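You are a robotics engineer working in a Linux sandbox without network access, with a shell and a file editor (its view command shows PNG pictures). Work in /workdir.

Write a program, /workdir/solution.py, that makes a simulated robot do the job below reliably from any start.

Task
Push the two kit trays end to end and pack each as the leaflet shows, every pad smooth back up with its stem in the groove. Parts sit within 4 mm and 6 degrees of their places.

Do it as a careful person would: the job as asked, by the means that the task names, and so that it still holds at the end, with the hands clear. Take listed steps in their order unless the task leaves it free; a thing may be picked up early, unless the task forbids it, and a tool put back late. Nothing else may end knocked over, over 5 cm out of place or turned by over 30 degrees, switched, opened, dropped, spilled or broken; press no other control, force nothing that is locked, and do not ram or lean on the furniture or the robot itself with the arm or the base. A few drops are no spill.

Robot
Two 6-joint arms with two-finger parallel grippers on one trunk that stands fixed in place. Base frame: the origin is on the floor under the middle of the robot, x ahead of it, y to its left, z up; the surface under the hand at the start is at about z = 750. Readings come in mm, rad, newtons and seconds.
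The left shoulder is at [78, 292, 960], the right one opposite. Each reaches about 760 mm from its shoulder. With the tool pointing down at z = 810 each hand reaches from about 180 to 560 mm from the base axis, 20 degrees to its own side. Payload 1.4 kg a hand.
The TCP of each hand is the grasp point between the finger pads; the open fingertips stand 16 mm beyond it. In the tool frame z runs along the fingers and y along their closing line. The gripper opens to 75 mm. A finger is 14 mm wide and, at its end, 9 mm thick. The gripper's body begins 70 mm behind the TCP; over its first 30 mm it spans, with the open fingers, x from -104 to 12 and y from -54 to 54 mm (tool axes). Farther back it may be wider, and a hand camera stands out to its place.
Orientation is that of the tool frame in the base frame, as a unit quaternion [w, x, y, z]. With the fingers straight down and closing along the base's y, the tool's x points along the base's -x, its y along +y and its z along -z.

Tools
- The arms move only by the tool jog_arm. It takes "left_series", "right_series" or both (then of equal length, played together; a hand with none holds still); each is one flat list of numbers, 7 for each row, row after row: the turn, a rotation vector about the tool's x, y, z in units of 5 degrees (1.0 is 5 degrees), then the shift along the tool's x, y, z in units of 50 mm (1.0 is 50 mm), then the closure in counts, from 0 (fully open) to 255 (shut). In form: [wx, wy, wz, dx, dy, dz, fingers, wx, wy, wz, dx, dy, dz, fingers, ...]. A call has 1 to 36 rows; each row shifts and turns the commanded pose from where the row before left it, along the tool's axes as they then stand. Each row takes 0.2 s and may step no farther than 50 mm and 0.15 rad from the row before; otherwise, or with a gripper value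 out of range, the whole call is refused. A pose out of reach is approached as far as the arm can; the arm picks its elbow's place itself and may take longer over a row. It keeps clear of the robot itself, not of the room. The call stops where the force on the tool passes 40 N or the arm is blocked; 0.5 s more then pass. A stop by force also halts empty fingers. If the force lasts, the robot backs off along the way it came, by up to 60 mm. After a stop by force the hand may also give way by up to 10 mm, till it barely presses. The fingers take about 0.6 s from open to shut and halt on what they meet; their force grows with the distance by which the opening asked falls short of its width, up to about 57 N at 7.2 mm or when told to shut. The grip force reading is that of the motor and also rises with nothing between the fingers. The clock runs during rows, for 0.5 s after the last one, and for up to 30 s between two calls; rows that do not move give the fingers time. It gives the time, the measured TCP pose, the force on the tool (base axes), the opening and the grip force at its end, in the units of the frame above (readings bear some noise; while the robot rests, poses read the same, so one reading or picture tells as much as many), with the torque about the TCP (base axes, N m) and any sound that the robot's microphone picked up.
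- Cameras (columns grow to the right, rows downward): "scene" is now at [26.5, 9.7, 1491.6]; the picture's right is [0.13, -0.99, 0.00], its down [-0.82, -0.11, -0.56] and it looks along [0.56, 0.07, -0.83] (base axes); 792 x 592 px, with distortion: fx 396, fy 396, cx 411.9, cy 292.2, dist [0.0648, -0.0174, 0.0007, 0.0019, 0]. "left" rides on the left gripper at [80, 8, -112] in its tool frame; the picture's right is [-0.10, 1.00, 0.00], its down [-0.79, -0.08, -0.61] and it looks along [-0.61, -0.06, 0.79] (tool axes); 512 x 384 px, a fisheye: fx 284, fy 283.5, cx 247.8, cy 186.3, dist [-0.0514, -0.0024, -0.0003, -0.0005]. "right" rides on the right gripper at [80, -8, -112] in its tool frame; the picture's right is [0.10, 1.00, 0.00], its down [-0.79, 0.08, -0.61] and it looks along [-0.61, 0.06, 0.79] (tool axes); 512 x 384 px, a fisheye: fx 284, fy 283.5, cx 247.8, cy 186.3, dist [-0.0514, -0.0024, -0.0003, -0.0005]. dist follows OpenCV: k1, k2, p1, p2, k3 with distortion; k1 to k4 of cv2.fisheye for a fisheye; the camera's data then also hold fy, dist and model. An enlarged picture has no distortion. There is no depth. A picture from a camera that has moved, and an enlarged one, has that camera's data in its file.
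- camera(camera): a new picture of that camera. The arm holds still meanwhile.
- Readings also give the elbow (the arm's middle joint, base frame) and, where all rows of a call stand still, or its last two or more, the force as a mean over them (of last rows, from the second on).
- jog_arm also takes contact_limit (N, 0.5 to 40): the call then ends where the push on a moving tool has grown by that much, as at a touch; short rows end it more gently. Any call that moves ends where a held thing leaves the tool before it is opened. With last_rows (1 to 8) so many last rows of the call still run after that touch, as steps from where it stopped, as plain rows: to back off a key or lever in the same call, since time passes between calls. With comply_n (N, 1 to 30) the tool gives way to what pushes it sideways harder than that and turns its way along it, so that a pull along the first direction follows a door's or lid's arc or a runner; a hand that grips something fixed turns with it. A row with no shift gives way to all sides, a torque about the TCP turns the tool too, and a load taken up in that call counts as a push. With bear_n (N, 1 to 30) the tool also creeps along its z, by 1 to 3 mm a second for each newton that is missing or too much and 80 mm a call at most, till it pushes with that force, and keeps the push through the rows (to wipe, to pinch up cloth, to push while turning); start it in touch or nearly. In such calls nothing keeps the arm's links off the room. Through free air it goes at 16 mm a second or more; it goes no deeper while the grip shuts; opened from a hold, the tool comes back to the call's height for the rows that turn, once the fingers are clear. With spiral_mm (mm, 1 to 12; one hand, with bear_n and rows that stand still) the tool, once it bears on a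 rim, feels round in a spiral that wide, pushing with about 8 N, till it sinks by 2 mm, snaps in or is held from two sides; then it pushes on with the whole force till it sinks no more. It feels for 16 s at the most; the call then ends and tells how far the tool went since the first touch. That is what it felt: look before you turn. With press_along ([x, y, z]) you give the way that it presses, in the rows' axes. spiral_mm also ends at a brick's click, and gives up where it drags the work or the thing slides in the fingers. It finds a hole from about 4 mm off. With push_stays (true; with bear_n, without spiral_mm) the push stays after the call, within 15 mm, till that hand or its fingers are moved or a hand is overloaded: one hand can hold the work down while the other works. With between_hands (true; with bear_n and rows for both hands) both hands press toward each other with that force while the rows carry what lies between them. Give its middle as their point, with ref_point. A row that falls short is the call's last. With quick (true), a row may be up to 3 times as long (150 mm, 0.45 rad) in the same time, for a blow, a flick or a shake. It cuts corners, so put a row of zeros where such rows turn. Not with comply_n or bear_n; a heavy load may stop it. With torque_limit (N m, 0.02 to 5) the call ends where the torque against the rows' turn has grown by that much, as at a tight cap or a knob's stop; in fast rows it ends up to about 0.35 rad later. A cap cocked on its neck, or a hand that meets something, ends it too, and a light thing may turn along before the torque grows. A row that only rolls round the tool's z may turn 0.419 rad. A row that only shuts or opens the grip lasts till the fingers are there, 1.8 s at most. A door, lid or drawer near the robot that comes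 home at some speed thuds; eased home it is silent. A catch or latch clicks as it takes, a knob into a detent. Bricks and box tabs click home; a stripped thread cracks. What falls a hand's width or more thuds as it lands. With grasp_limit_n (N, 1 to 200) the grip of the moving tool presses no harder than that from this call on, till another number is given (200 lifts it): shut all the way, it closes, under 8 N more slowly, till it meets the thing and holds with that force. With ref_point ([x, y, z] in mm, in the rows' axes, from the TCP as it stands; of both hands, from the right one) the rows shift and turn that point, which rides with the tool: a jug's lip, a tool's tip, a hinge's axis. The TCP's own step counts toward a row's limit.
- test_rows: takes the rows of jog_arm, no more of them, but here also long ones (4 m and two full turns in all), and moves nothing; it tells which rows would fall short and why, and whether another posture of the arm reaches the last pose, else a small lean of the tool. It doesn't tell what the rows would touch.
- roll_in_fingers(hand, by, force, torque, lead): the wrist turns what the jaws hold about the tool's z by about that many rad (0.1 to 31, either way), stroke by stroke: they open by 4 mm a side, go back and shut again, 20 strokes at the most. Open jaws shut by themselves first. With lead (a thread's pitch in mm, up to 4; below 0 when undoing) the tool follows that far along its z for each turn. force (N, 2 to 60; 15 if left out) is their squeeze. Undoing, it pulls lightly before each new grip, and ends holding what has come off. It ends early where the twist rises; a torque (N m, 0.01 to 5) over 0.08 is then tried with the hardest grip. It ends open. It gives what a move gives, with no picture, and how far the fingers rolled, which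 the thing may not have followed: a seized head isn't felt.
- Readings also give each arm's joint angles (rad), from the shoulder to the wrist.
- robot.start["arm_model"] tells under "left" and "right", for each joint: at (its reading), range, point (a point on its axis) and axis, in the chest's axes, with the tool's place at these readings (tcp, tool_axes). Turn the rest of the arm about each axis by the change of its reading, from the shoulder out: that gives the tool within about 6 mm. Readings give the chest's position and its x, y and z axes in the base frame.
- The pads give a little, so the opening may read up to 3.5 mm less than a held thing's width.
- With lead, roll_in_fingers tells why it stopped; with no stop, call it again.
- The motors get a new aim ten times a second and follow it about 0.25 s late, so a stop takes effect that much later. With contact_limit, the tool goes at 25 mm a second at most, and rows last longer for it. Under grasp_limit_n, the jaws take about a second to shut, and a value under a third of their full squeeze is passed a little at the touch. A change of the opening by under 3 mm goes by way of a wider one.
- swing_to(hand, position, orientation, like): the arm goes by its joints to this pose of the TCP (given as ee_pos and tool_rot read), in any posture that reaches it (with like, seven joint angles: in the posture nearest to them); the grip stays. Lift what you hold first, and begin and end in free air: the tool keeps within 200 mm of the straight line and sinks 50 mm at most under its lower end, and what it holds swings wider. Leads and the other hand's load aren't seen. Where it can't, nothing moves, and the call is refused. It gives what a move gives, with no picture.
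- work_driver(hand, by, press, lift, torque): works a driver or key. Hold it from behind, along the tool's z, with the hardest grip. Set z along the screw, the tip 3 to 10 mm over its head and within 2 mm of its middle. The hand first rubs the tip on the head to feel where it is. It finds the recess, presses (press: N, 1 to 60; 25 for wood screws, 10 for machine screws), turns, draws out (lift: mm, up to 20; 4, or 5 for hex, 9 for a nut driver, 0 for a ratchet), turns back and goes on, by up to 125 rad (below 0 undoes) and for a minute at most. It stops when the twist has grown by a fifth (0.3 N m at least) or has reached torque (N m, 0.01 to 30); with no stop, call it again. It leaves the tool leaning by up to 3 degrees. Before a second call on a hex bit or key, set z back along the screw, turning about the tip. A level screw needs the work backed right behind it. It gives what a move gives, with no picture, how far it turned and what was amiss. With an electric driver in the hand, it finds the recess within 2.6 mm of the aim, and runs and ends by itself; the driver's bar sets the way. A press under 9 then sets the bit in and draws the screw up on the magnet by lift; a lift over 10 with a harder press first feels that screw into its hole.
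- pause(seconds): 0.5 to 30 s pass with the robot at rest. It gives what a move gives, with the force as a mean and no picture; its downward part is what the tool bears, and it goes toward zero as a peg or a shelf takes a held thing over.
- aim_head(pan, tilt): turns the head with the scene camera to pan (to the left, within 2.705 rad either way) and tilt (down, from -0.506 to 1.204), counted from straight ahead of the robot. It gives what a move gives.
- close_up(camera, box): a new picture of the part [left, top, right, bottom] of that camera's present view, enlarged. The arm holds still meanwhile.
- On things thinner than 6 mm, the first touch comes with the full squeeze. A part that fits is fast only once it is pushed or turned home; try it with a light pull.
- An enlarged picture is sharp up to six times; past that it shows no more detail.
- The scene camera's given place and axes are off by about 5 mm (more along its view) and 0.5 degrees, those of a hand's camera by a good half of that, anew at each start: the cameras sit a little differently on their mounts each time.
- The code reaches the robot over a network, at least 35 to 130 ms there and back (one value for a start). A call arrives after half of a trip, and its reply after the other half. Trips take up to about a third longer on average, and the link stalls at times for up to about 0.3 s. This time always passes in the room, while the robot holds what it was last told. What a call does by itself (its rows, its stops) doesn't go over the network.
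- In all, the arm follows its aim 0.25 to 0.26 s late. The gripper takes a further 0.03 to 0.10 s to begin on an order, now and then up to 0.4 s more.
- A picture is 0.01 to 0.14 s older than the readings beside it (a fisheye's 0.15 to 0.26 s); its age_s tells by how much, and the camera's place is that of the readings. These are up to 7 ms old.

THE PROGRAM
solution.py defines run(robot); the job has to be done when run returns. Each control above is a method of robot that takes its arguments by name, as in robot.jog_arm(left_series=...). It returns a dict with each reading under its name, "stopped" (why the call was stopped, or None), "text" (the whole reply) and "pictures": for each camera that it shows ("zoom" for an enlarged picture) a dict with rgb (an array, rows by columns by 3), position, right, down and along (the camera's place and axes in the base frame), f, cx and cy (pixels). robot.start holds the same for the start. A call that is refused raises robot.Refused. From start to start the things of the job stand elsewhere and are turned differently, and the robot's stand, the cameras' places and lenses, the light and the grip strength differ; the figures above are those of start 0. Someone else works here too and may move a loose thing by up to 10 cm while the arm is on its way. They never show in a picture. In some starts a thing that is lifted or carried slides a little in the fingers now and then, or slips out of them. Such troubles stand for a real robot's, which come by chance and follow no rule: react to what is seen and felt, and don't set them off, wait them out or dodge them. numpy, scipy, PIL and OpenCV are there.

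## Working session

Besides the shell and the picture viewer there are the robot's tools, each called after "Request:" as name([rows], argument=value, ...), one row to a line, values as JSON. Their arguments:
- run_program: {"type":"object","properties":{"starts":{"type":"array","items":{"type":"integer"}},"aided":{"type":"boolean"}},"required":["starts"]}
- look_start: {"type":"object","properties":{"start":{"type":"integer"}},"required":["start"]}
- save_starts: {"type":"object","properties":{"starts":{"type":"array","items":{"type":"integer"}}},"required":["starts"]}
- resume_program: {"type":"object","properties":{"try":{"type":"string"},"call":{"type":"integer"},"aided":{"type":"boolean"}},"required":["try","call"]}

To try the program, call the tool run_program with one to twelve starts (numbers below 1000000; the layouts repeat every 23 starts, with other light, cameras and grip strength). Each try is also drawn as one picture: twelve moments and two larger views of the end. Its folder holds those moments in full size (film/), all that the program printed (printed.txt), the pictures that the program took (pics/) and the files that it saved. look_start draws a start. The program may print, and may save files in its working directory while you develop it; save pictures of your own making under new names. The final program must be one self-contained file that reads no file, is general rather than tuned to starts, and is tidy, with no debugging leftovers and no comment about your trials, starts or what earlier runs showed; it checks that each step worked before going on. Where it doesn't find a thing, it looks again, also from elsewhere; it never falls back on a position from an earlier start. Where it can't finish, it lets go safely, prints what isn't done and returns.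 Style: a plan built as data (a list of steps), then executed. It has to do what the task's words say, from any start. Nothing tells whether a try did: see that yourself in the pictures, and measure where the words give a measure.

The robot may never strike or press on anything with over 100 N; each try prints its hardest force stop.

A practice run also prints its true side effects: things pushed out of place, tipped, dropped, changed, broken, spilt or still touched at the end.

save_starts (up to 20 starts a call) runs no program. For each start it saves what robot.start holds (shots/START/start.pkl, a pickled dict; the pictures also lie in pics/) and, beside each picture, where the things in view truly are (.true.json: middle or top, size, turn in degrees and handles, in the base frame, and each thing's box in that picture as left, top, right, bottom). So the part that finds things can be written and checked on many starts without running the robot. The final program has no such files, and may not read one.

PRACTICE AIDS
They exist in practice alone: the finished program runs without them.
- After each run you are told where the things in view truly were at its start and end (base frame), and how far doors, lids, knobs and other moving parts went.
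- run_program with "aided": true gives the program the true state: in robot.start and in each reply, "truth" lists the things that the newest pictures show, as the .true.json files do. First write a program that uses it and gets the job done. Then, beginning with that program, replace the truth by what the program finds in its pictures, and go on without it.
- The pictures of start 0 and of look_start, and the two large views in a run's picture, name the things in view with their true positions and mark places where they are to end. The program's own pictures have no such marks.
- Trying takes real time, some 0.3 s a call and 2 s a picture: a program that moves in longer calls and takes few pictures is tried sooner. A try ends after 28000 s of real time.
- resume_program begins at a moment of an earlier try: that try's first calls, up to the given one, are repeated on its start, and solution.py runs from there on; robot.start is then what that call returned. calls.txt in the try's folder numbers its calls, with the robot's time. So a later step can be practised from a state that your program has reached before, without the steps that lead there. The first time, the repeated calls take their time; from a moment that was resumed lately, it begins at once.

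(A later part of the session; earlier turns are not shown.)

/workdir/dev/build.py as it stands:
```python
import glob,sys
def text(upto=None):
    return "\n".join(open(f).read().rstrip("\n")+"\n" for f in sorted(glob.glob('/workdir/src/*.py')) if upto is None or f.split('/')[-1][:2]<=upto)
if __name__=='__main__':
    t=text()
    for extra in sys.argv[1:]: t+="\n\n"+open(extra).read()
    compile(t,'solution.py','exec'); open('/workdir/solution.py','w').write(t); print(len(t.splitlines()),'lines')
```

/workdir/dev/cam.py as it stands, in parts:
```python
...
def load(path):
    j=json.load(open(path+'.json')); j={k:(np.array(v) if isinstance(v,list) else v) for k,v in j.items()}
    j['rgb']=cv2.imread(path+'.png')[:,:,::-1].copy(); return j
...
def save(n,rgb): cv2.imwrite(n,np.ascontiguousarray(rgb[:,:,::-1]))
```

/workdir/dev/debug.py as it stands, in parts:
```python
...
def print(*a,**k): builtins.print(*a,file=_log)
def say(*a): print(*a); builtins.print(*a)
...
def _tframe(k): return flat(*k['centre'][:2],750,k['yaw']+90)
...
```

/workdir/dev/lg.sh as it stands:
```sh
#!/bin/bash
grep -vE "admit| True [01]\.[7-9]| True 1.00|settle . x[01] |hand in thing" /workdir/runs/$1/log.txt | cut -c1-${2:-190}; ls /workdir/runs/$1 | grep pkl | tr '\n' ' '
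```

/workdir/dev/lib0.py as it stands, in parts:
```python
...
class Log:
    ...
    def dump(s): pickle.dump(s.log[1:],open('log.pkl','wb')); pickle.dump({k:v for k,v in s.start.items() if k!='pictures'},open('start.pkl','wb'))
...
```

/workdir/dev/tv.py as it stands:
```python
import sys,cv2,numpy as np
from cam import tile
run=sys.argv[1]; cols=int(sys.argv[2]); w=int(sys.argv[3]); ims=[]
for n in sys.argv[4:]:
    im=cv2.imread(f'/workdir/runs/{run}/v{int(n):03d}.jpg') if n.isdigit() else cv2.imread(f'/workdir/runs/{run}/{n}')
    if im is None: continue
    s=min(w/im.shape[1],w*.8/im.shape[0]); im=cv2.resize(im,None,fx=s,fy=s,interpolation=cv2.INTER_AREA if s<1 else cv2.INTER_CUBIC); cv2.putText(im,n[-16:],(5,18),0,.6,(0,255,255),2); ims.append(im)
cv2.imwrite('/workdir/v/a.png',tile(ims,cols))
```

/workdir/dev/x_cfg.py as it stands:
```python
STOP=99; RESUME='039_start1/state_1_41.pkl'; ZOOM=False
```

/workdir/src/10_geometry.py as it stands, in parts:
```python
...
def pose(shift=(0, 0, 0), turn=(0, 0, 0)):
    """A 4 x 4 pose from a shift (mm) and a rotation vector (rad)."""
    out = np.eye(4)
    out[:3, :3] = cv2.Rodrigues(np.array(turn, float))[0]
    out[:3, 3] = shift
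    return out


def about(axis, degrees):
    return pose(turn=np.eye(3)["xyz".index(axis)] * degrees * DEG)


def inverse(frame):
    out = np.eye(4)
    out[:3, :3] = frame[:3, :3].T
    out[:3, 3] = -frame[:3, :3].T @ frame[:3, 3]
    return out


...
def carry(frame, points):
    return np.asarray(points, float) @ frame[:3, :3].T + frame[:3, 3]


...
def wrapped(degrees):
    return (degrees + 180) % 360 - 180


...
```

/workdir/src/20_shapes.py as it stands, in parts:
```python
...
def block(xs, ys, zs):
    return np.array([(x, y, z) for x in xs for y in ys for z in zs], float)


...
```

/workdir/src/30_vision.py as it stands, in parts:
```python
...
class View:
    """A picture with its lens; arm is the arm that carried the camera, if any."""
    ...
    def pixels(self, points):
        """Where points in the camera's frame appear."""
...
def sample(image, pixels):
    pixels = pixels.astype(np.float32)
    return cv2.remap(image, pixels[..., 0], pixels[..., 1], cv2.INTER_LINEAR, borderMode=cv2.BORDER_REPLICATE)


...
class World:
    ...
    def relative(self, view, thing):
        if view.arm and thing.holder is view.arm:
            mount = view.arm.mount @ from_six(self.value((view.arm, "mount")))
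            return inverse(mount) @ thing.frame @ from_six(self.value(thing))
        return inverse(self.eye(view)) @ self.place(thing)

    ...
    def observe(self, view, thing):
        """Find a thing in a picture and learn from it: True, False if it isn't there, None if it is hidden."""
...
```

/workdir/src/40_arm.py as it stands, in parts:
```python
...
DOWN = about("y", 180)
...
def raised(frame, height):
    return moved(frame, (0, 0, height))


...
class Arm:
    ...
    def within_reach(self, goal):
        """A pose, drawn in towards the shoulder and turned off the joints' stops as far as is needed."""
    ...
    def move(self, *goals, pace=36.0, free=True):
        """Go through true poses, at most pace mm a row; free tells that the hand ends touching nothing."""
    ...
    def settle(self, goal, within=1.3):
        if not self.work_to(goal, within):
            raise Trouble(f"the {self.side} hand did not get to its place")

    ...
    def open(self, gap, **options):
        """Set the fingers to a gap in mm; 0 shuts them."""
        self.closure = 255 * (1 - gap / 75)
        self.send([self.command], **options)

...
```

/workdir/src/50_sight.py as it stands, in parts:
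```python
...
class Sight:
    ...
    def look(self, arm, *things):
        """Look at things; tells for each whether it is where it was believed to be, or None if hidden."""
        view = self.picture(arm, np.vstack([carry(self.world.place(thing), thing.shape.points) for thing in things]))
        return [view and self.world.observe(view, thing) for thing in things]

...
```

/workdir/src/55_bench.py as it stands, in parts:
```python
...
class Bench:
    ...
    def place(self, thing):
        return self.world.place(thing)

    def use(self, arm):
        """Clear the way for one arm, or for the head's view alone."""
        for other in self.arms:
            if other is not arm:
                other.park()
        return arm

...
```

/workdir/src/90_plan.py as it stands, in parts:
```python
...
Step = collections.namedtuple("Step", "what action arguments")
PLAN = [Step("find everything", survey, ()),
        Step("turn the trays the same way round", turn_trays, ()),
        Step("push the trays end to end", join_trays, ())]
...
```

```bash
cd /workdir; dev/lg.sh 045_start1 150 | grep -v settle | head -30; cd dev; python tv.py 045_start1 4 400 1 2 3 4
```

```text
== 1 probe call 41 t 0 real 38
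PROBE [([-34.5, 16.2], 0.1), ([-34.4, 14.8], 0.0), ([-35.4, 13.2], 23.9), ([-34.5, 12.1], 24.4), ([-33.1, 5.8], 28.4)]
  MOVED call 85 kit cable bundle [ 419. -421.  764.] -> [ 425. -426.  764.] yaw -95.0 tilt 0 z [756.0, 773.0]
  v3 r cable 1: True 0.64/0.78 L276 d=[4.1, 4.9, 2.4, -0.0, -0.3, 0.1]
PROBE [([-43.8, 16.0], 0.0), ([-44.4, 13.7], 0.1), ([-44.3, 10.0], 0.0), ([-43.7, 8.1], 0.0), ([-43.6, 6.0], 0.0)]
  MOVED call 114 kit cable bundle [ 425. -426.  764.] -> [ 422. -440.  764.] yaw -105.0 tilt 0 z [756.0, 773.0]
  v4 r cable 1: True 0.43/0.60 L308 d=[8.3, -1.0, 1.7, -0.0, -0.1, -7.0]
  STOPPED stopped in row 1 (right hand): the held thing left the tool; the commanded pose is now the measured one
  REPLY 128 stopped in row 1 (right hand) the held thing left the tool; the commanded pose is now the measured one
TROUBLE the right arm was stopped (stopped in row 1 (right hand): the held thing left the tool; the commanded pose is now the measured one)
FAILED probe
not done probe
  MOVED call 130 kit cable bundle [ 422. -440.  764.] -> [ 431. -408.  764.] yaw -102.0 tilt 0 z [756.0, 773.0]
== end call 130 t 199 real 169
state_1_41.pkl 
```

View /workdir/v/a.png

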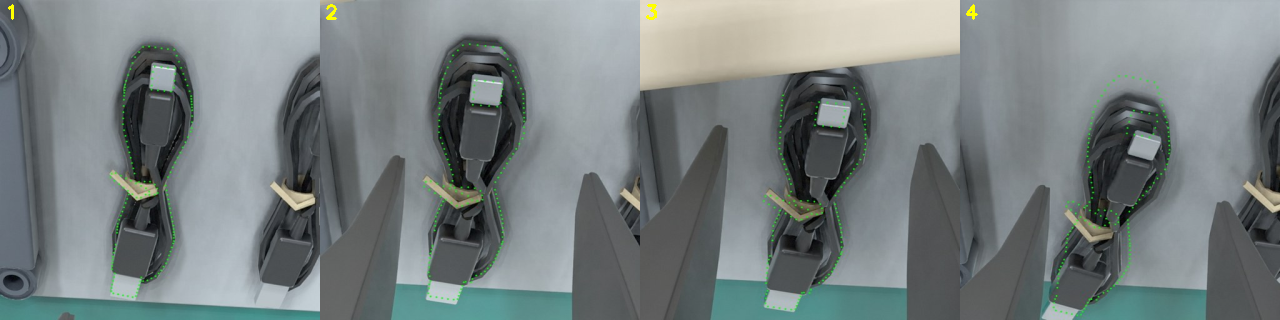

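```bash
cd /workdir; cat > dev/x_probe3.py <<'E'
def truth(name,bench,tray):
    T=_rb[0].truth; k=min([t for t in T if t['name']=='kit tray'],key=lambda t:np.linalg.norm(np.subtract(t['centre'][:2],bench.place(tray)[:2,3])))
    t=min([t for t in T if name in t['name']],key=lambda t:np.linalg.norm(np.subtract(t['centre'],k['centre'])-(0,80*(name=='cable'),0)))
    return f"{carry(inverse(_tframe(k)),t['centre'])} yaw {wrapped(t['yaw']-k['yaw']-90)} tilt {t['tilt']} z {np.subtract(t['foot_top_z'],750)} tray {k['centre'][:2]}"
def probe(bench):
    arm=bench.use(bench.left); world=bench.world; tray=bench.trays[1]
    part=[p for p,t in bench.packed.items() if t is tray and p.kind.name=='cable'][0]
    arm.closure=255
    def top(name):
        arm.move(arm.within_reach(bench.place(tray)@pose((90,75,235))@about('y',-5)@DOWN))
        bench.sight.look(arm,tray); v=_pic(bench.sight,arm,carry(bench.place(tray),block((-74,74),(60,118),(60,103)))); world.observe(setn(v),tray)
        pickle.dump((v.rgb,v.focal,v.centre,v.model,v.dist,world.relative(v,tray)),open(name+'.pk','wb')); say(name,truth('cable',bench,tray))
    def setn(v): v.n=900; v.fits=[]; return v
    top('t0')
    def at(x,y,z,tilt=10): return bench.place(tray)@pose((x,y,z))@about('y',-tilt)@DOWN@pose((-7,0,-16))
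    def tip(): return carry(inverse(bench.place(tray))@arm.hand,(7,0,16)).round(1)
    for name,x,dx,dy in (('t1',5,-4,0),('t2',5,0,3)):
        arm.move(at(x,88,125)); bench.sight.look(arm,tray); arm.settle(at(x,88,100),1); f=copy.deepcopy(arm.friction)
        for z in(92,86,80,76): arm.move(at(x,88,z),pace=5,free=False); print('  down',z,tip(),arm.force)
        for k in(1,2,3): arm.move(at(x+dx*k/1.5,88+dy*k/1.5,76),pace=3,free=False); bench.sight.look(arm,part); say('  drag',tip(),arm.force,truth('cable',bench,tray))
        arm.move(raised(arm.hand,25),pace=6,free=False); arm.friction=f
        top(name)
PLAN[12:]=[Step('probe',probe,())]
E
echo "STOP=99; RESUME='039_start1/state_12_411.pkl'; ZOOM=False" > dev/x_cfg.py; python dev/build.py dev/debug.py dev/x_probe3.py dev/x_cfg.py; grep -h -A8 '"kit cable bundle"' shots/1/pics/000_scene.true.json | head -0; python - <<'E'
import json
for t in json.load(open('/workdir/shots/1/pics/000_scene.true.json'))['things']:
    if 'cable' in t['name'] or 'pouch' in t['name']: print(t)
E
```

```text
1675 lines
{'name': 'kit screw pouch', 'centre': [526.0, -425.0, 771.0], 'size': [66.0, 30.0, 6.0], 'yaw': -92.0, 'tilt': 90, 'foot_top_z': [756.0, 786.0], 'box': [551, 265, 582, 272]}
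{'name': 'kit cable bundle', 'centre': [419.0, -421.0, 764.0], 'size': [91.0, 29.0, 17.0], 'yaw': -94.0, 'tilt': 0, 'foot_top_z': [756.0, 773.0], 'box': [557, 301, 600, 312]}
{'name': 'kit screw pouch', 'centre': [576.0, -427.0, 771.0], 'size': [66.0, 30.0, 6.0], 'yaw': -92.0, 'tilt': 90, 'foot_top_z': [756.0, 786.0], 'box': [546, 249, 576, 257]}
{'name': 'kit cable bundle', 'centre': [475.0, -423.0, 764.0], 'size': [91.0, 29.0, 17.0], 'yaw': -91.0, 'tilt': 0, 'foot_top_z': [756.0, 773.0], 'box': [551, 281, 593, 292]}
```

Request:
resume_program(try="039_start1", call=411, aided=true)

```text
start 1: the program ran to its end; ended at 646 s after 41 calls; force stops 0; side effects: none; picture: runs/046_start1/film.png
truly, at the start (base frame, mm): kit post middle [568.0, 100.0, 804.0], turned 0.0 degrees; kit link arm middle [322.0, -417.0, 764.0], turned -90.0 degrees; kit charging pad middle [402.0, 349.0, 788.0], turned -89.0 degrees; kit screw pouch middle [526.0, -425.0, 771.0], turned -92.0 degrees; kit cable bundle middle [419.0, -421.0, 764.0], turned -94.0 degrees; kit tray middle [401.0, -200.0, 801.0], turned -80.0 degrees; kit post middle [568.0, -145.0, 804.0], turned 0.0 degrees; kit link arm middle [370.0, -419.0, 764.0], turned -93.0 degrees; kit charging pad middle [547.0, 343.0, 788.0], turned -94.0 degrees; kit screw pouch middle [576.0, -427.0, 771.0], turned -92.0 degrees; kit cable bundle middle [475.0, -423.0, 764.0], turned -91.0 degrees; kit tray middle [388.0, 130.0, 801.0], turned -90.0 degrees; small parts board middle [441.0, -422.0, 759.0], turned -92.0 degrees; post rest middle [558.0, -25.0, 775.0], turned -90.0 degrees; pad rest middle [475.0, 346.0, 767.0], turned -92.0 degrees
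truly, at the end (base frame, mm): kit post middle [388.0, 131.0, 805.0], turned 1.0 degrees; kit link arm middle [430.0, -144.0, 833.0], turned -88.0 degrees; kit charging pad middle [395.0, 106.0, 849.0], turned -90.0 degrees; kit screw pouch middle [360.0, 57.0, 833.0], turned -1.0 degrees; kit cable bundle middle [407.0, 221.0, 827.0], turned 0.0 degrees; kit tray middle [386.0, -105.0, 801.0], turned -90.0 degrees; kit post middle [385.0, -104.0, 805.0], turned -1.0 degrees; kit link arm middle [435.0, 89.0, 832.0], turned -90.0 degrees; kit charging pad middle [392.0, -134.0, 849.0], turned -90.0 degrees; kit screw pouch middle [360.0, -183.0, 835.0], turned 0.0 degrees; kit cable bundle middle [475.0, -423.0, 764.0], turned -91.0 degrees; kit tray middle [390.0, 132.0, 801.0], turned -90.0 degrees; small parts board middle [441.0, -422.0, 759.0], turned -92.0 degrees; pad rest middle [475.0, 346.0, 767.0], turned -92.0 degrees
t0 [16. 89. 77.] yaw 0.0 tilt 11 z [61. 94.] tray [390.0, 132.0]
  drag [ 5.9 86.7 85.6] [ 2.6 -0.3  9.6] [17. 89. 77.] yaw 0.0 tilt 11 z [60. 94.] tray [390.0, 132.0]
  drag [ 5.7 86.8 85.5] [ 2.5 -1.3  8.8] [17. 89. 77.] yaw 0.0 tilt 11 z [60. 94.] tray [390.0, 132.0]
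  drag [ 5.6 86.  85.7] [ 3.  -0.1  8.5] [17. 89. 77.] yaw 0.0 tilt 11 z [60. 94.] tray [390.0, 132.0]
t1 [16. 89. 77.] yaw 0.0 tilt 11 z [61. 94.] tray [390.0, 132.0]
  drag [ 6.2 86.9 85.8] [-0.3 -1.1  7.8] [17. 88. 77.] yaw 0.0 tilt 11 z [60. 94.] tray [390.0, 132.0]
  drag [ 6.4 87.8 85.4] [ 1.1 -1.9  9. ] [17. 89. 76.] yaw 0.0 tilt 11 z [60. 93.] tray [390.0, 132.0]
  drag [ 6.3 88.1 85.5] [ 0.2 -1.4  9. ] [17. 89. 76.] yaw 0.0 tilt 11 z [60. 93.] tray [390.0, 132.0]
t2 [17. 89. 77.] yaw 0.0 tilt 11 z [60. 94.] tray [390.0, 132.0]
== end call 452 t 646 real 467
```

```bash
cd /workdir/dev; cat > topcmp.py <<'E'
from S import *
def rect(path,z=90):
    rgb,f,c,model,dist,rel=pickle.load(open(path,'rb'))
    v=View(dict(rgb=rgb,f=f[0],fy=f[1],cx=c[0],cy=c[1],model=model,dist=dist,right=(1,0,0),down=(0,1,0),along=(0,0,1),position=(0,0,0)))
    print('eye',inverse(rel)[:3,3])
    X,Y=np.meshgrid(80-np.arange(960)/6,125-np.arange(420)/6,indexing='ij')
    im=sample(rgb,v.pixels(carry(rel,np.stack([X,Y,z+0*X-0.19*(X-10)*0],-1))))
    return (255*(im/255.)**.6).astype('u1'),v,rel
top=cv2.imread('../v/above_raw.png')[:,:420,::-1].copy()
ims=[top]
for p in sys.argv[1:]: ims+= [rect(p,84)[0],rect(p,102)[0]]
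im=np.ascontiguousarray(np.hstack(ims))
for X in range(-70,80,10): cv2.line(im,(0,(80-X)*6),(im.shape[1],(80-X)*6),(255,0,0) if X==0 else (0,200,255),1)
for k in range(len(ims)):
    for Y in range(70,121,10): cv2.line(im,(420*k+(125-Y)*6,0),(420*k+(125-Y)*6,960),(0,200,255),1)
save('../v/a.png',im[:760])
E
python topcmp.py ../runs/046_start1/t0.pk
```

```text
eye [ -4.46  85.52 335.56]
eye [ -4.46  85.52 335.56]
```

View /workdir/v/a.png

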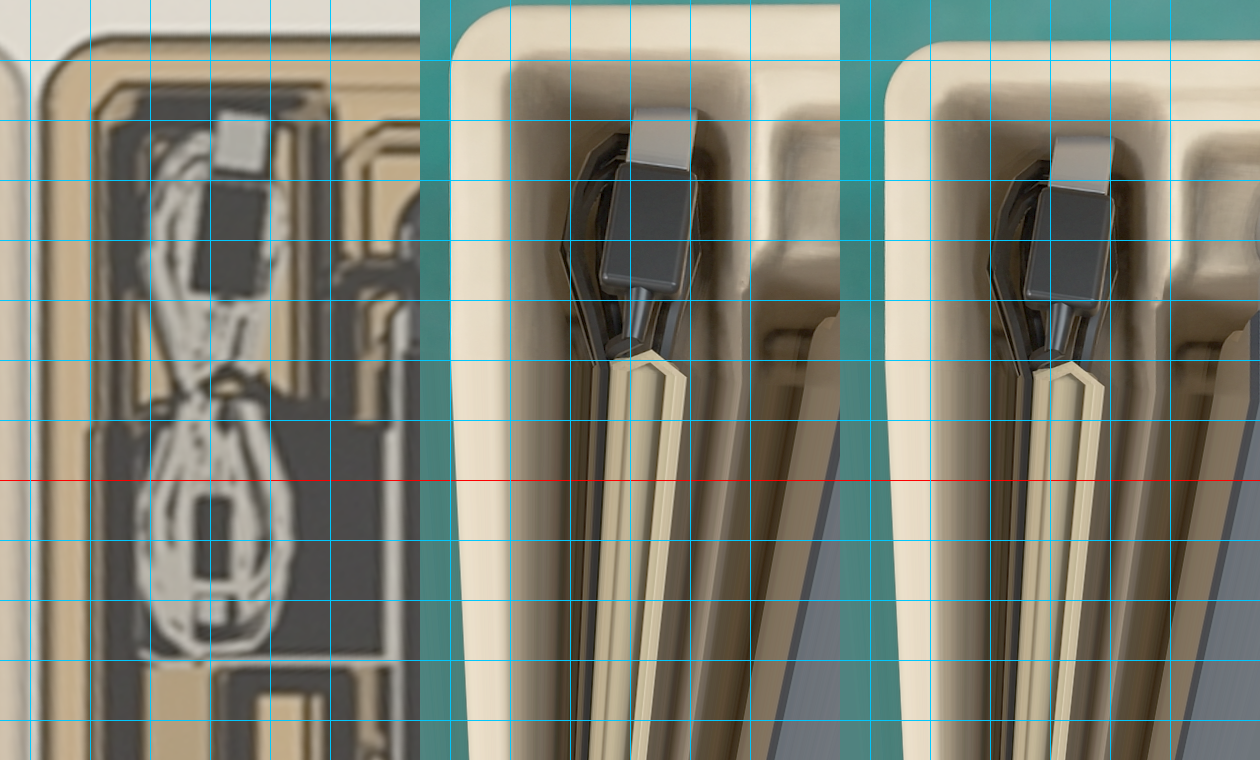

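```bash
cd /workdir; for k in post "link arm" "screw pouch"; do for s in 0 1 5 6 9 17; do grep " TRUE $k" runs/039_start$s/log.txt | sed "s/ TRUE $k/$s/; s/tray //" ; done; echo; done | cut -c1-90; for s in 1 5 6 9; do awk '/^== 5/,/^== 7/' runs/039_start$s/log.txt | grep -E "belief|release|open 21" | cut -c1-90 | grep -v "z \[1[0-9][0-9]. 1[4-9]"; done | head -40
```

```text
0 152.0 [ 1. -1. 55.] yaw 0.0 tilt 90 z [  7. 102.]
0 -84.0 [-3.1  4.9 56. ] yaw -180.0 tilt 90 z [  4. 108.]
1 130.0 [-1.  0. 55.] yaw 0.0 tilt 90 z [  7. 102.]
1 -105.0 [ 0.  3. 55.] yaw 0.0 tilt 90 z [  7. 102.]
5 107.0 [-2.1  1.9 55. ] yaw 0.0 tilt 90 z [  7. 102.]
5 -130.0 [-1.1  2.  55. ] yaw 0.0 tilt 90 z [  7. 102.]
6 112.0 [-1. -0. 55.] yaw -1.0 tilt 90 z [  7. 102.]
6 -131.0 [ 0.8  3.  55. ] yaw 0.0 tilt 90 z [  7. 102.]
9 153.0 [-1.  0. 55.] yaw -1.0 tilt 90 z [  7. 102.]
9 -83.0 [-1.9  2.1 55. ] yaw 0.0 tilt 90 z [  7. 102.]
17 150.0 [-1.  1. 55.] yaw 0.0 tilt 90 z [  7. 102.]
17 -85.0 [ 0.1  3.  55. ] yaw -1.0 tilt 90 z [  7. 102.]

0 -84.0 [ 44.7 -41.2  82. ] yaw -90.0 tilt 0 z [74. 90.]
0 152.0 [ 44.7 -42.2  82. ] yaw -90.0 tilt 0 z [73. 90.]
1 -105.0 [ 45. -38.  82.] yaw -90.0 tilt 0 z [73. 90.]
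1 130.0 [ 45. -41.  82.] yaw -90.0 tilt 0 z [73. 90.]
5 -130.0 [ 45.4 -39.4  82. ] yaw -89.0 tilt 0 z [74. 90.]
5 107.0 [ 45.3 -42.7  82. ] yaw -90.0 tilt 0 z [73. 90.]
6 112.0 [ 44.6 -45.5  82. ] yaw -90.0 tilt 0 z [73. 90.]
6 -131.0 [ 45.2 -40.7  82. ] yaw -90.0 tilt 0 z [73. 90.]
9 -83.0 [ 45.8 -42.5  82. ] yaw -90.0 tilt 0 z [73. 90.]
9 153.0 [ 44.5 -42.6  82. ] yaw -90.0 tilt 0 z [73. 90.]
17 -85.0 [ 44.2 -43.8  82. ] yaw -91.0 tilt 0 z [73. 90.]
17 150.0 [ 43.3 -41.8  82. ] yaw -90.0 tilt 0 z [73. 90.]

0 152.0 [-26.6 -81.5  83. ] yaw 0.0 tilt 90 z [ 51. 114.]
0 -84.0 [-27.7 -75.5  86. ] yaw 0.0 tilt 90 z [ 53. 118.]
1 130.0 [-27. -76.  83.] yaw 0.0 tilt 90 z [ 52. 115.]
1 -105.0 [-27. -78.  83.] yaw 0.0 tilt 90 z [ 51. 115.]
5 107.0 [-26.  -77.5  85. ] yaw 0.0 tilt 90 z [ 60. 111.]
6 112.0 [-26.2 -80.   85. ] yaw -2.0 tilt 91 z [ 58. 112.]
6 -131.0 [-26.  -76.5  83. ] yaw 0.0 tilt 90 z [ 51. 115.]
9 153.0 [-25.8 -81.1  85. ] yaw 0.0 tilt 90 z [ 59. 111.]
9 -83.0 [-28.2 -78.6  84. ] yaw 0.0 tilt 90 z [ 52. 116.]
17 150.0 [-27.3 -76.5  84. ] yaw 0.0 tilt 90 z [ 52. 115.]
17 -85.0 [-28.4 -79.5  83. ] yaw 0.0 tilt 90 z [ 50. 116.]

    belief [ 44.2 -39.9 115.9] minus truth [ 0.2 -0.9 -0.1] yaw -90.0 tilt 1 z [107. 126.]
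    belief [ 45.7 -43.8 113.6] minus truth [ 0.7 -0.8 -0.4] yaw -91.0 tilt 2 z [103. 124.]
  release at [-0.4, -1.0, 14.0, 0.3, -0.3, 0.0] F [-0.9  0.6  1.6] lead [-4.2 19.2 -9.4 -3
  open 21: gap 20.6 force 0.1 hand moved [-0.2, 1.1, -0.2, 0.2, 0.1, 0.0]
    belief [ 46.8 -43.2  83.9] minus truth [-0.2 -2.2  1.9] yaw -90.0 tilt 0 z [73. 90.]
    belief [ 45.2 -38.6 116.3] minus truth [0.2 1.4 0.3] yaw -90.0 tilt 0 z [108. 125.]
  release at [0.4, 0.2, 12.7, 0.1, -0.2, -0.1] F [-0.8 -0.4  2.5] lead [-2.2 15.8  2.5 -3.
  open 21: gap 20.9 force 0.0 hand moved [-0.5, -0.3, 0.0, -0.2, 0.2, -0.0]
    belief [ 45.5 -39.6  81.7] minus truth [ 0.5 -0.6 -0.3] yaw -90.0 tilt 0 z [73. 90.]
    belief [ 46.1 -42.3 116. ] minus truth [-0.4  0.1 -2. ] yaw -90.0 tilt 1 z [108. 127.]
  release at [-0.3, -0.2, 13.1, 0.0, -0.1, 0.1] F [0.7 0.2 1.2] lead [  2.3   8.5  22.8 -1
  open 21: gap 21.1 force 0.0 hand moved [-0.6, 0.4, -0.8, 0.1, -0.1, -0.0]
    belief [ 45.1 -41.3  82.9] minus truth [0.5 2.2 0.9] yaw -90.0 tilt 0 z [73. 90.]
    belief [ 47.7 -40.8 117.8] minus truth [ 0.3 -0.4 -0.2] yaw -90.0 tilt 1 z [110. 127.]
    belief [ 45.7 -42.4 114.2] minus truth [ 0.2 -1.9 -0.8] yaw -90.0 tilt 7 z [ 99. 130.]
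  release at [-0.6, -1.2, 11.7, 0.0, 0.1, 0.1] F [0.7 0.  3.6] lead [ -2.8  12.2  21.4 -16
  open 21: gap 20.5 force 0.1 hand moved [0.4, 0.4, 0.0, -0.1, -0.2, 0.0]
    belief [ 44.5 -41.3  83. ] minus truth [0.1 0.2 1. ] yaw -89.0 tilt 0 z [74. 90.]
    belief [ 43.  -43.2 113.1] minus truth [-0.5  0.3 -1.9] yaw -90.0 tilt 1 z [106. 124.]
  release at [0.3, 0.5, 11.8, 0.1, -0.2, 0.1] F [5.4 5.2 1. ] lead [ -2.9 -16.6  11.5 -11.
  open 21: gap 20.8 force 0.0 hand moved [-0.8, -0.6, 0.2, -0.2, 0.3, -0.0]
    belief [ 46.4 -44.8  82.4] minus truth [-0.2 -1.4  0.4] yaw -90.0 tilt 0 z [74. 90.]
    belief [ 44.8 -40.3 114.4] minus truth [ 0.7 -0.6 -0.6] yaw -89.0 tilt 1 z [106. 124.]
    belief [ 45.5 -41.6 112.5] minus truth [ 0.3  0.  -0.5] yaw -90.0 tilt 7 z [ 98. 128.]
  release at [-1.1, -1.2, 12.2, 0.1, -0.0, -0.2] F [-0.1  0.4  0.7] lead [  2.5  16.8   7.
  open 21: gap 20.6 force 0.0 hand moved [0.4, 0.0, -0.9, -0.1, -0.1, 0.0]
    belief [ 44.9 -44.4  82.5] minus truth [ 0.4 -1.9  0.5] yaw -91.0 tilt 0 z [74. 90.]
    belief [ 43.7 -42.8 113.9] minus truth [ 0.2 -0.2 -0.1] yaw -90.0 tilt 1 z [105. 123.]
  release at [0.6, 0.0, 12.2, 0.2, -0.1, -0.1] F [-2.7 -3.5  3. ] lead [ 0.4 10.5  9.5 -8.
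  open 21: gap 20.9 force 0.0 hand moved [0.8, 1.4, 1.0, 0.4, 0.0, 0.2]
    belief [ 51.3 -40.   83.4] minus truth [6.8 2.6 1.4] yaw -90.0 tilt 0 z [74. 90.]
    belief [ 42.8 -41.3 117.9] minus truth [-0.8  0.2 -0.1] yaw -90.0 tilt 0 z [109. 126.]
  release at [0.9, 1.3, 11.4, 0.3, -0.4, 0.0] F [1.5 0.7 5. ] lead [ -0.1   4.3  29.3 -24.
  open 21: gap 20.8 force 0.1 hand moved [0.8, -0.1, 0.1, 0.1, -0.4, 0.1]
    belief [ 46.8 -41.1  84. ] minus truth [1.  2.3 2. ] yaw -90.0 tilt 0 z [74. 90.]
```

```bash
cd /workdir; cat > dev/hist.py <<'E'
import sys,json,glob,numpy as np
run,name=sys.argv[1:3]; after=int(sys.argv[3]) if sys.argv[3:] else 0
steps=sorted((int(f.split('_')[-1][:-4]),int(f.split('_')[-2])) for f in glob.glob(f'/workdir/runs/{run}/state_*.pkl'))
last={}
for l in open(f'/workdir/runs/{run}/truth.jsonl'):
    n,t,T,_=json.loads(l)
    for nm,c,yaw,tilt,z in T:
        if name in nm and n>=after and (name=='tray' or (c[2]<860 and c[2]>800 and z[1]<870 and c[0]<500 and abs(c[1])<260)):
            k=c[1]>-20; v=(np.array(c),np.array(z),yaw)
            if k not in last or np.abs(v[0]-last[k][0]).max()>1.5 or abs(np.ptp(v[1])-np.ptp(last[k][1]))>1.5 or abs(yaw-last[k][2])>1.5:
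                print(f"{'RL'[k]} s{max(s for c0,s in steps if c0<n)} n{n} t{t:.0f} {[int(x) for x in c]} y{yaw:.0f} e{z[1]-z[0]:.0f}",end=' | '); last[k]=v
print()
E
python dev/hist.py 039_start0 "kit post" 460; for s in 0 1 9 17; do python dev/hist.py 039_start$s pouch; done; python dev/hist.py 039_start6 tray 150
```

```text
L s4 n467 t625 [428, 150, 805] y-1 e95 | R s4 n467 t625 [432, -81, 805] y-1 e95 | R s6 n567 t786 [430, -82, 805] y-2 e95 | R s6 n595 t819 [427, -81, 806] y179 e104 | R s12 n771 t1106 [427, -79, 806] y179 e104 | 
L s9 n690 t973 [401, 70, 833] y-1 e62 | R s10 n725 t1027 [401, -162, 836] y-1 e51 | R s12 n771 t1106 [401, -159, 836] y-1 e65 | 
L s9 n342 t476 [365, 54, 834] y0 e56 | R s10 n367 t518 [362, -183, 834] y0 e55 | R s11 n393 t570 [362, -183, 833] y0 e59 | L s11 n411 t593 [364, 54, 833] y0 e63 | R s12 n437 t634 [362, -183, 833] y0 e64 | 
L s9 n390 t534 [367, 71, 835] y1 e52 | R s10 n427 t588 [374, -164, 834] y3 e53 | R s11 n453 t638 [374, -164, 834] y3 e55 | R s12 n498 t705 [373, -163, 834] y3 e64 | 
L s9 n355 t511 [412, 73, 834] y1 e51 | R s10 n383 t557 [415, -165, 834] y1 e57 | R s11 n412 t611 [414, -165, 833] y1 e65 | L s11 n436 t642 [411, 73, 834] y1 e63 | 
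R s3 n159 t217 [378, -128, 801] y-93 e103 | L s3 n159 t217 [387, 108, 801] y-92 e103 | L s3 n176 t238 [385, 109, 801] y-92 e103 | L s5 n239 t334 [387, 108, 801] y-92 e103 | L s9 n372 t526 [388, 111, 801] y-92 e103 | R s10 n405 t575 [385, -129, 801] y-89 e103 | R s10 n422 t594 [381, -131, 801] y-93 e103 | 
```

```bash
cd /workdir; wc -l src/*.py; cat src/40_arm.py
```

```text
  169 src/10_geometry.py
  119 src/20_shapes.py
  377 src/30_vision.py
  220 src/40_arm.py
  106 src/50_sight.py
   68 src/55_bench.py
  141 src/60_trays.py
  188 src/70_parts.py
   48 src/90_plan.py
 1436 total

# ---------------------------------------------------------------- moving

DOWN = about("y", 180)


class Trouble(Exception):
    """A step did not work."""


def between(start, end, share):
    step = difference(end, start) * share
    return moved(start, step[:3], step[3:])


def raised(frame, height):
    return moved(frame, (0, 0, height))


class Friction:
    """How far each joint's command has to lead it: a bias, and a band that turns with its way."""

    USUAL = np.c_[np.zeros(6), np.array([3.7, 11, 7, 3, 7, 5.5]) * 1e-3]

    def __init__(self):
        self.mean = self.USUAL.copy()
        self.cov = np.tile(np.diag([5e-3, 1e-3]) ** 2, (6, 1, 1))

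    def lead(self, way):
        return self.mean[:, 0] + way * self.mean[:, 1]

    def way(self, lead):
        return np.clip((lead - self.mean[:, 0]) / self.mean[:, 1], -1, 1)

    def doubt(self, angle):
        self.cov += np.diag([angle, angle / 8]) ** 2

    def fade(self, travel):
        """What was learnt holds only near the posture where it was learnt."""
        self.mean += (self.USUAL - self.mean) * (1 - np.exp(-travel / np.array([500, 4000])))
        self.doubt(math.sqrt(1 + travel / 15) * 1e-3)

    def learn(self, way, lead):
        rows = np.c_[np.ones(6), way] * (np.abs(way) == 1)[:, None]
        shared = np.einsum("nij,nj->ni", self.cov, rows)
        gain = shared / ((rows * shared).sum(1) + 2e-3 ** 2)[:, None]
        self.mean += gain * np.clip(lead - self.lead(way), -0.015, 0.015)[:, None]
        self.mean = np.clip(self.mean, (-0.035, 0.001), (0.035, 0.02))
        self.cov -= gain[:, :, None] * shared[:, None]


class Arm:
    """One arm. Its goals are true poses; the world's error model turns them into commands."""

    SOFTNESS = 1 / np.array([80, 80, 80, 12, 10, 10])

    def __init__(self, robot, world, side):
        self.robot, self.world, self.side = robot, world, side
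        self.chain, self.friction = Chain(robot.start, side), Friction()
        self.load, self.closure, self.parked = NO_LOAD, 0.0, False
        self.fingers = Thing(side + " hand", None)
        self.read(robot.start)
        self.command = self.reading
        self.mount = inverse(self.reading) @ View(robot.start["pictures"][side]).given
        world.add_arm(self)

    def read(self, reply):
        self.reading = quaternion_pose(reply[self.side + "_ee_pos"], reply[self.side + "_tool_rot"])
        self.angles = np.array(reply[self.side + "_joint angles"])[Chain.JOINTS]
        self.gap, self.force = reply[self.side + "_finger_gap"], np.array(reply[self.side + "_force"])
        self.fingers.shape = hand_shape(round(self.gap))

    @property
    def hand(self):
        return self.world.hand(self)

    def limbs(self):
        """Shapes and poses of the upper arm, the forearm and the hand's camera."""
        _, points, axes = self.chain.links(self.angles)
        along = [(points[i + 1] - points[i]) / np.linalg.norm(points[i + 1] - points[i]) for i in (1, 2)]
        return [(LIMB, frame_of([np.cross(axes[1], z), axes[1], z], point))
                for z, point in zip(along, points[1:])] + [(CAMERA, self.hand)]

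    def aim(self, goal):
        """The reading that the hand gives when it truly is at a pose."""
        reading = goal
        for _ in range(3):
            reading = inverse(self.world.warp(self, self.chain.posture(reading)[0])) @ goal
        return reading

    def spare(self, goal):
        return self.chain.posture(self.aim(goal))[1]

    def within_reach(self, goal):
        """A pose, drawn in towards the shoulder and turned off the joints' stops as far as is needed."""
        inward = (self.chain.points[0] - goal[:3, 3]) * (1, 1, 0)
        for _ in range(20):
            angles, spare = self.chain.posture(self.aim(goal))
            if spare > 5:
                break
            allowed = np.clip(angles, *(self.chain.range + (0.04, -0.04)).T)
            if (allowed != angles).any():
                goal = moved(goal, turn=difference(self.chain.forward(allowed), self.chain.forward(angles))[3:])
            else:
                goal = moved(goal, 6 * inward / np.linalg.norm(inward))
        return goal

    def bear(self, load):
        """From now on the hand carries this load."""
        self.friction.doubt(0.01 * abs(load.mass - self.load.mass))
        self.load = load

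    def droop(self, reading):
        """How far the load bends each joint."""
        return self.SOFTNESS * self.chain.weight(self.chain.posture(reading)[0], self.load, own=False)

    def lead(self):
        """How far each joint's command leads it, beyond what the load takes."""
        step = difference(self.command, self.reading)
        return np.linalg.solve(self.chain.jacobian(self.reading), step) + self.droop(self.reading)

    def send(self, commands, **options):
        """Play commanded poses, one a row."""
        rows = []
        for command in commands + commands[-1:]:
            step, self.command = to_six(inverse(self.command) @ command), command
            rows.append([*step[3:] / (5 * DEG), *step[:3] / 50, self.closure])
        for first in range(0, len(rows), 36):
            series = [float(number) for row in rows[first:first + 36] for number in row]
            reply = self.robot.jog_arm(**{self.side + "_series": series}, **options)
            self.read(reply)
            why = reply["stopped"] or next((reply[key] for key in reply if "out of reach" in key), None)
            if why:
                self.command = self.reading
                raise Trouble(f"the {self.side} arm was stopped ({why})")

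    def route(self, goals, pace):
        """Readings, a row apart, on straight lines through the goals; the wrist turns as its joints allow."""
        path = [self.reading]
        for end in map(self.aim, goals):
            start = path[-1]
            first, last = self.chain.posture(start)[0], self.chain.posture(end)[0]
            if np.abs(last - first).max() > 0.4:
                for share in np.arange(1, 8) / 8:
                    path.append(self.chain.forward(first + share * (last - first)))
                    path[-1][:3, 3] = between(start, end, share)[:3, 3]
            path.append(end)
        steps = [difference(end, start) for start, end in zip(path, path[1:])]
        marks = np.cumsum([0] + [max(np.linalg.norm(step[:3]), 400 * np.linalg.norm(step[3:]), 1e-6) for step in steps])
        count = math.ceil(1.5 * marks[-1] / pace)
        shares = np.arange(1, count + 1) / count
        places = np.interp(marks[-1] * shares ** 2 * (3 - 2 * shares), marks, np.arange(len(path)))
        return [between(path[int(at)], path[int(at) + 1], at % 1) for at in places if at < len(steps)] + path[-1:]

    def move(self, *goals, pace=36.0, free=True):
        """Go through true poses, at most pace mm a row; free tells that the hand ends touching nothing."""
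        if self.spare(goals[-1]) < 0:
            raise Trouble(f"the {self.side} arm can't reach there")
        way, commands, before = self.friction.way(self.lead()), [], self.reading
        step = difference(self.aim(goals[-1]), before)
        travel = np.linalg.norm(step[:3]) + 200 * np.linalg.norm(step[3:])
        self.friction.fade(travel)
        for reading in self.route(goals, pace):
            jacobian = self.chain.jacobian(reading)
            way = np.clip(way + np.linalg.solve(jacobian, difference(reading, before)) / 1.5e-3, -1, 1)
            lead, before = jacobian @ (self.friction.lead(way) - self.droop(reading)), reading
            commands += self.bridge(commands[-1] if commands else self.command, moved(reading, lead[:3], lead[3:]))
        self.parked = False
        self.world.fade(self, travel)
        self.send(commands)
        if free:
            self.friction.learn(way, self.lead())

    @staticmethod
    def bridge(start, end):
        """The rows that lead from one command to the next."""
        step = difference(end, start)
        count = int(max(np.linalg.norm(step[:3]) / 49, np.linalg.norm(step[3:]) / 0.145)) + 1
        return [between(start, end, share) for share in np.arange(1, count + 1) / count]

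    def off(self, goal):
        """How far the hand is from a pose, in mm; height counts less, and a degree as 1.2 mm."""
        return np.linalg.norm(difference(goal, self.hand) / sigmas((1, 1, 1.5), 0.85))

    def work_to(self, goal, within=1.3):
        """Work the soft joints up to a pose; False if something is in the way."""
        friction = copy.deepcopy(self.friction)
        for _ in range(6):
            if self.off(goal) < within:
                break
            self.move(goal, pace=15)
        if self.off(goal) < 3 * within:
            return True
        self.friction = friction
        return False

    def settle(self, goal, within=1.3):
        if not self.work_to(goal, within):
            raise Trouble(f"the {self.side} hand did not get to its place")

    def press(self, goal):
        """Work up to a pose that something may block."""
        friction = copy.deepcopy(self.friction)
        for _ in range(3):
            self.move(goal, pace=6)
            if self.off(goal) < 1.5:
                break
        self.friction = friction

    def open(self, gap, **options):
        """Set the fingers to a gap in mm; 0 shuts them."""
        self.closure = 255 * (1 - gap / 75)
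        self.send([self.command], **options)

    def park(self):
        if not self.parked:
            here, outward = self.hand, 1 if self.side == "left" else -1
            self.move(self.within_reach(raised(here, max(0, 960 - here[2, 3]))),
                      flat(200, 560 * outward, 1000, 50 * outward) @ about("y", -15) @ DOWN)
            self.parked = True
```

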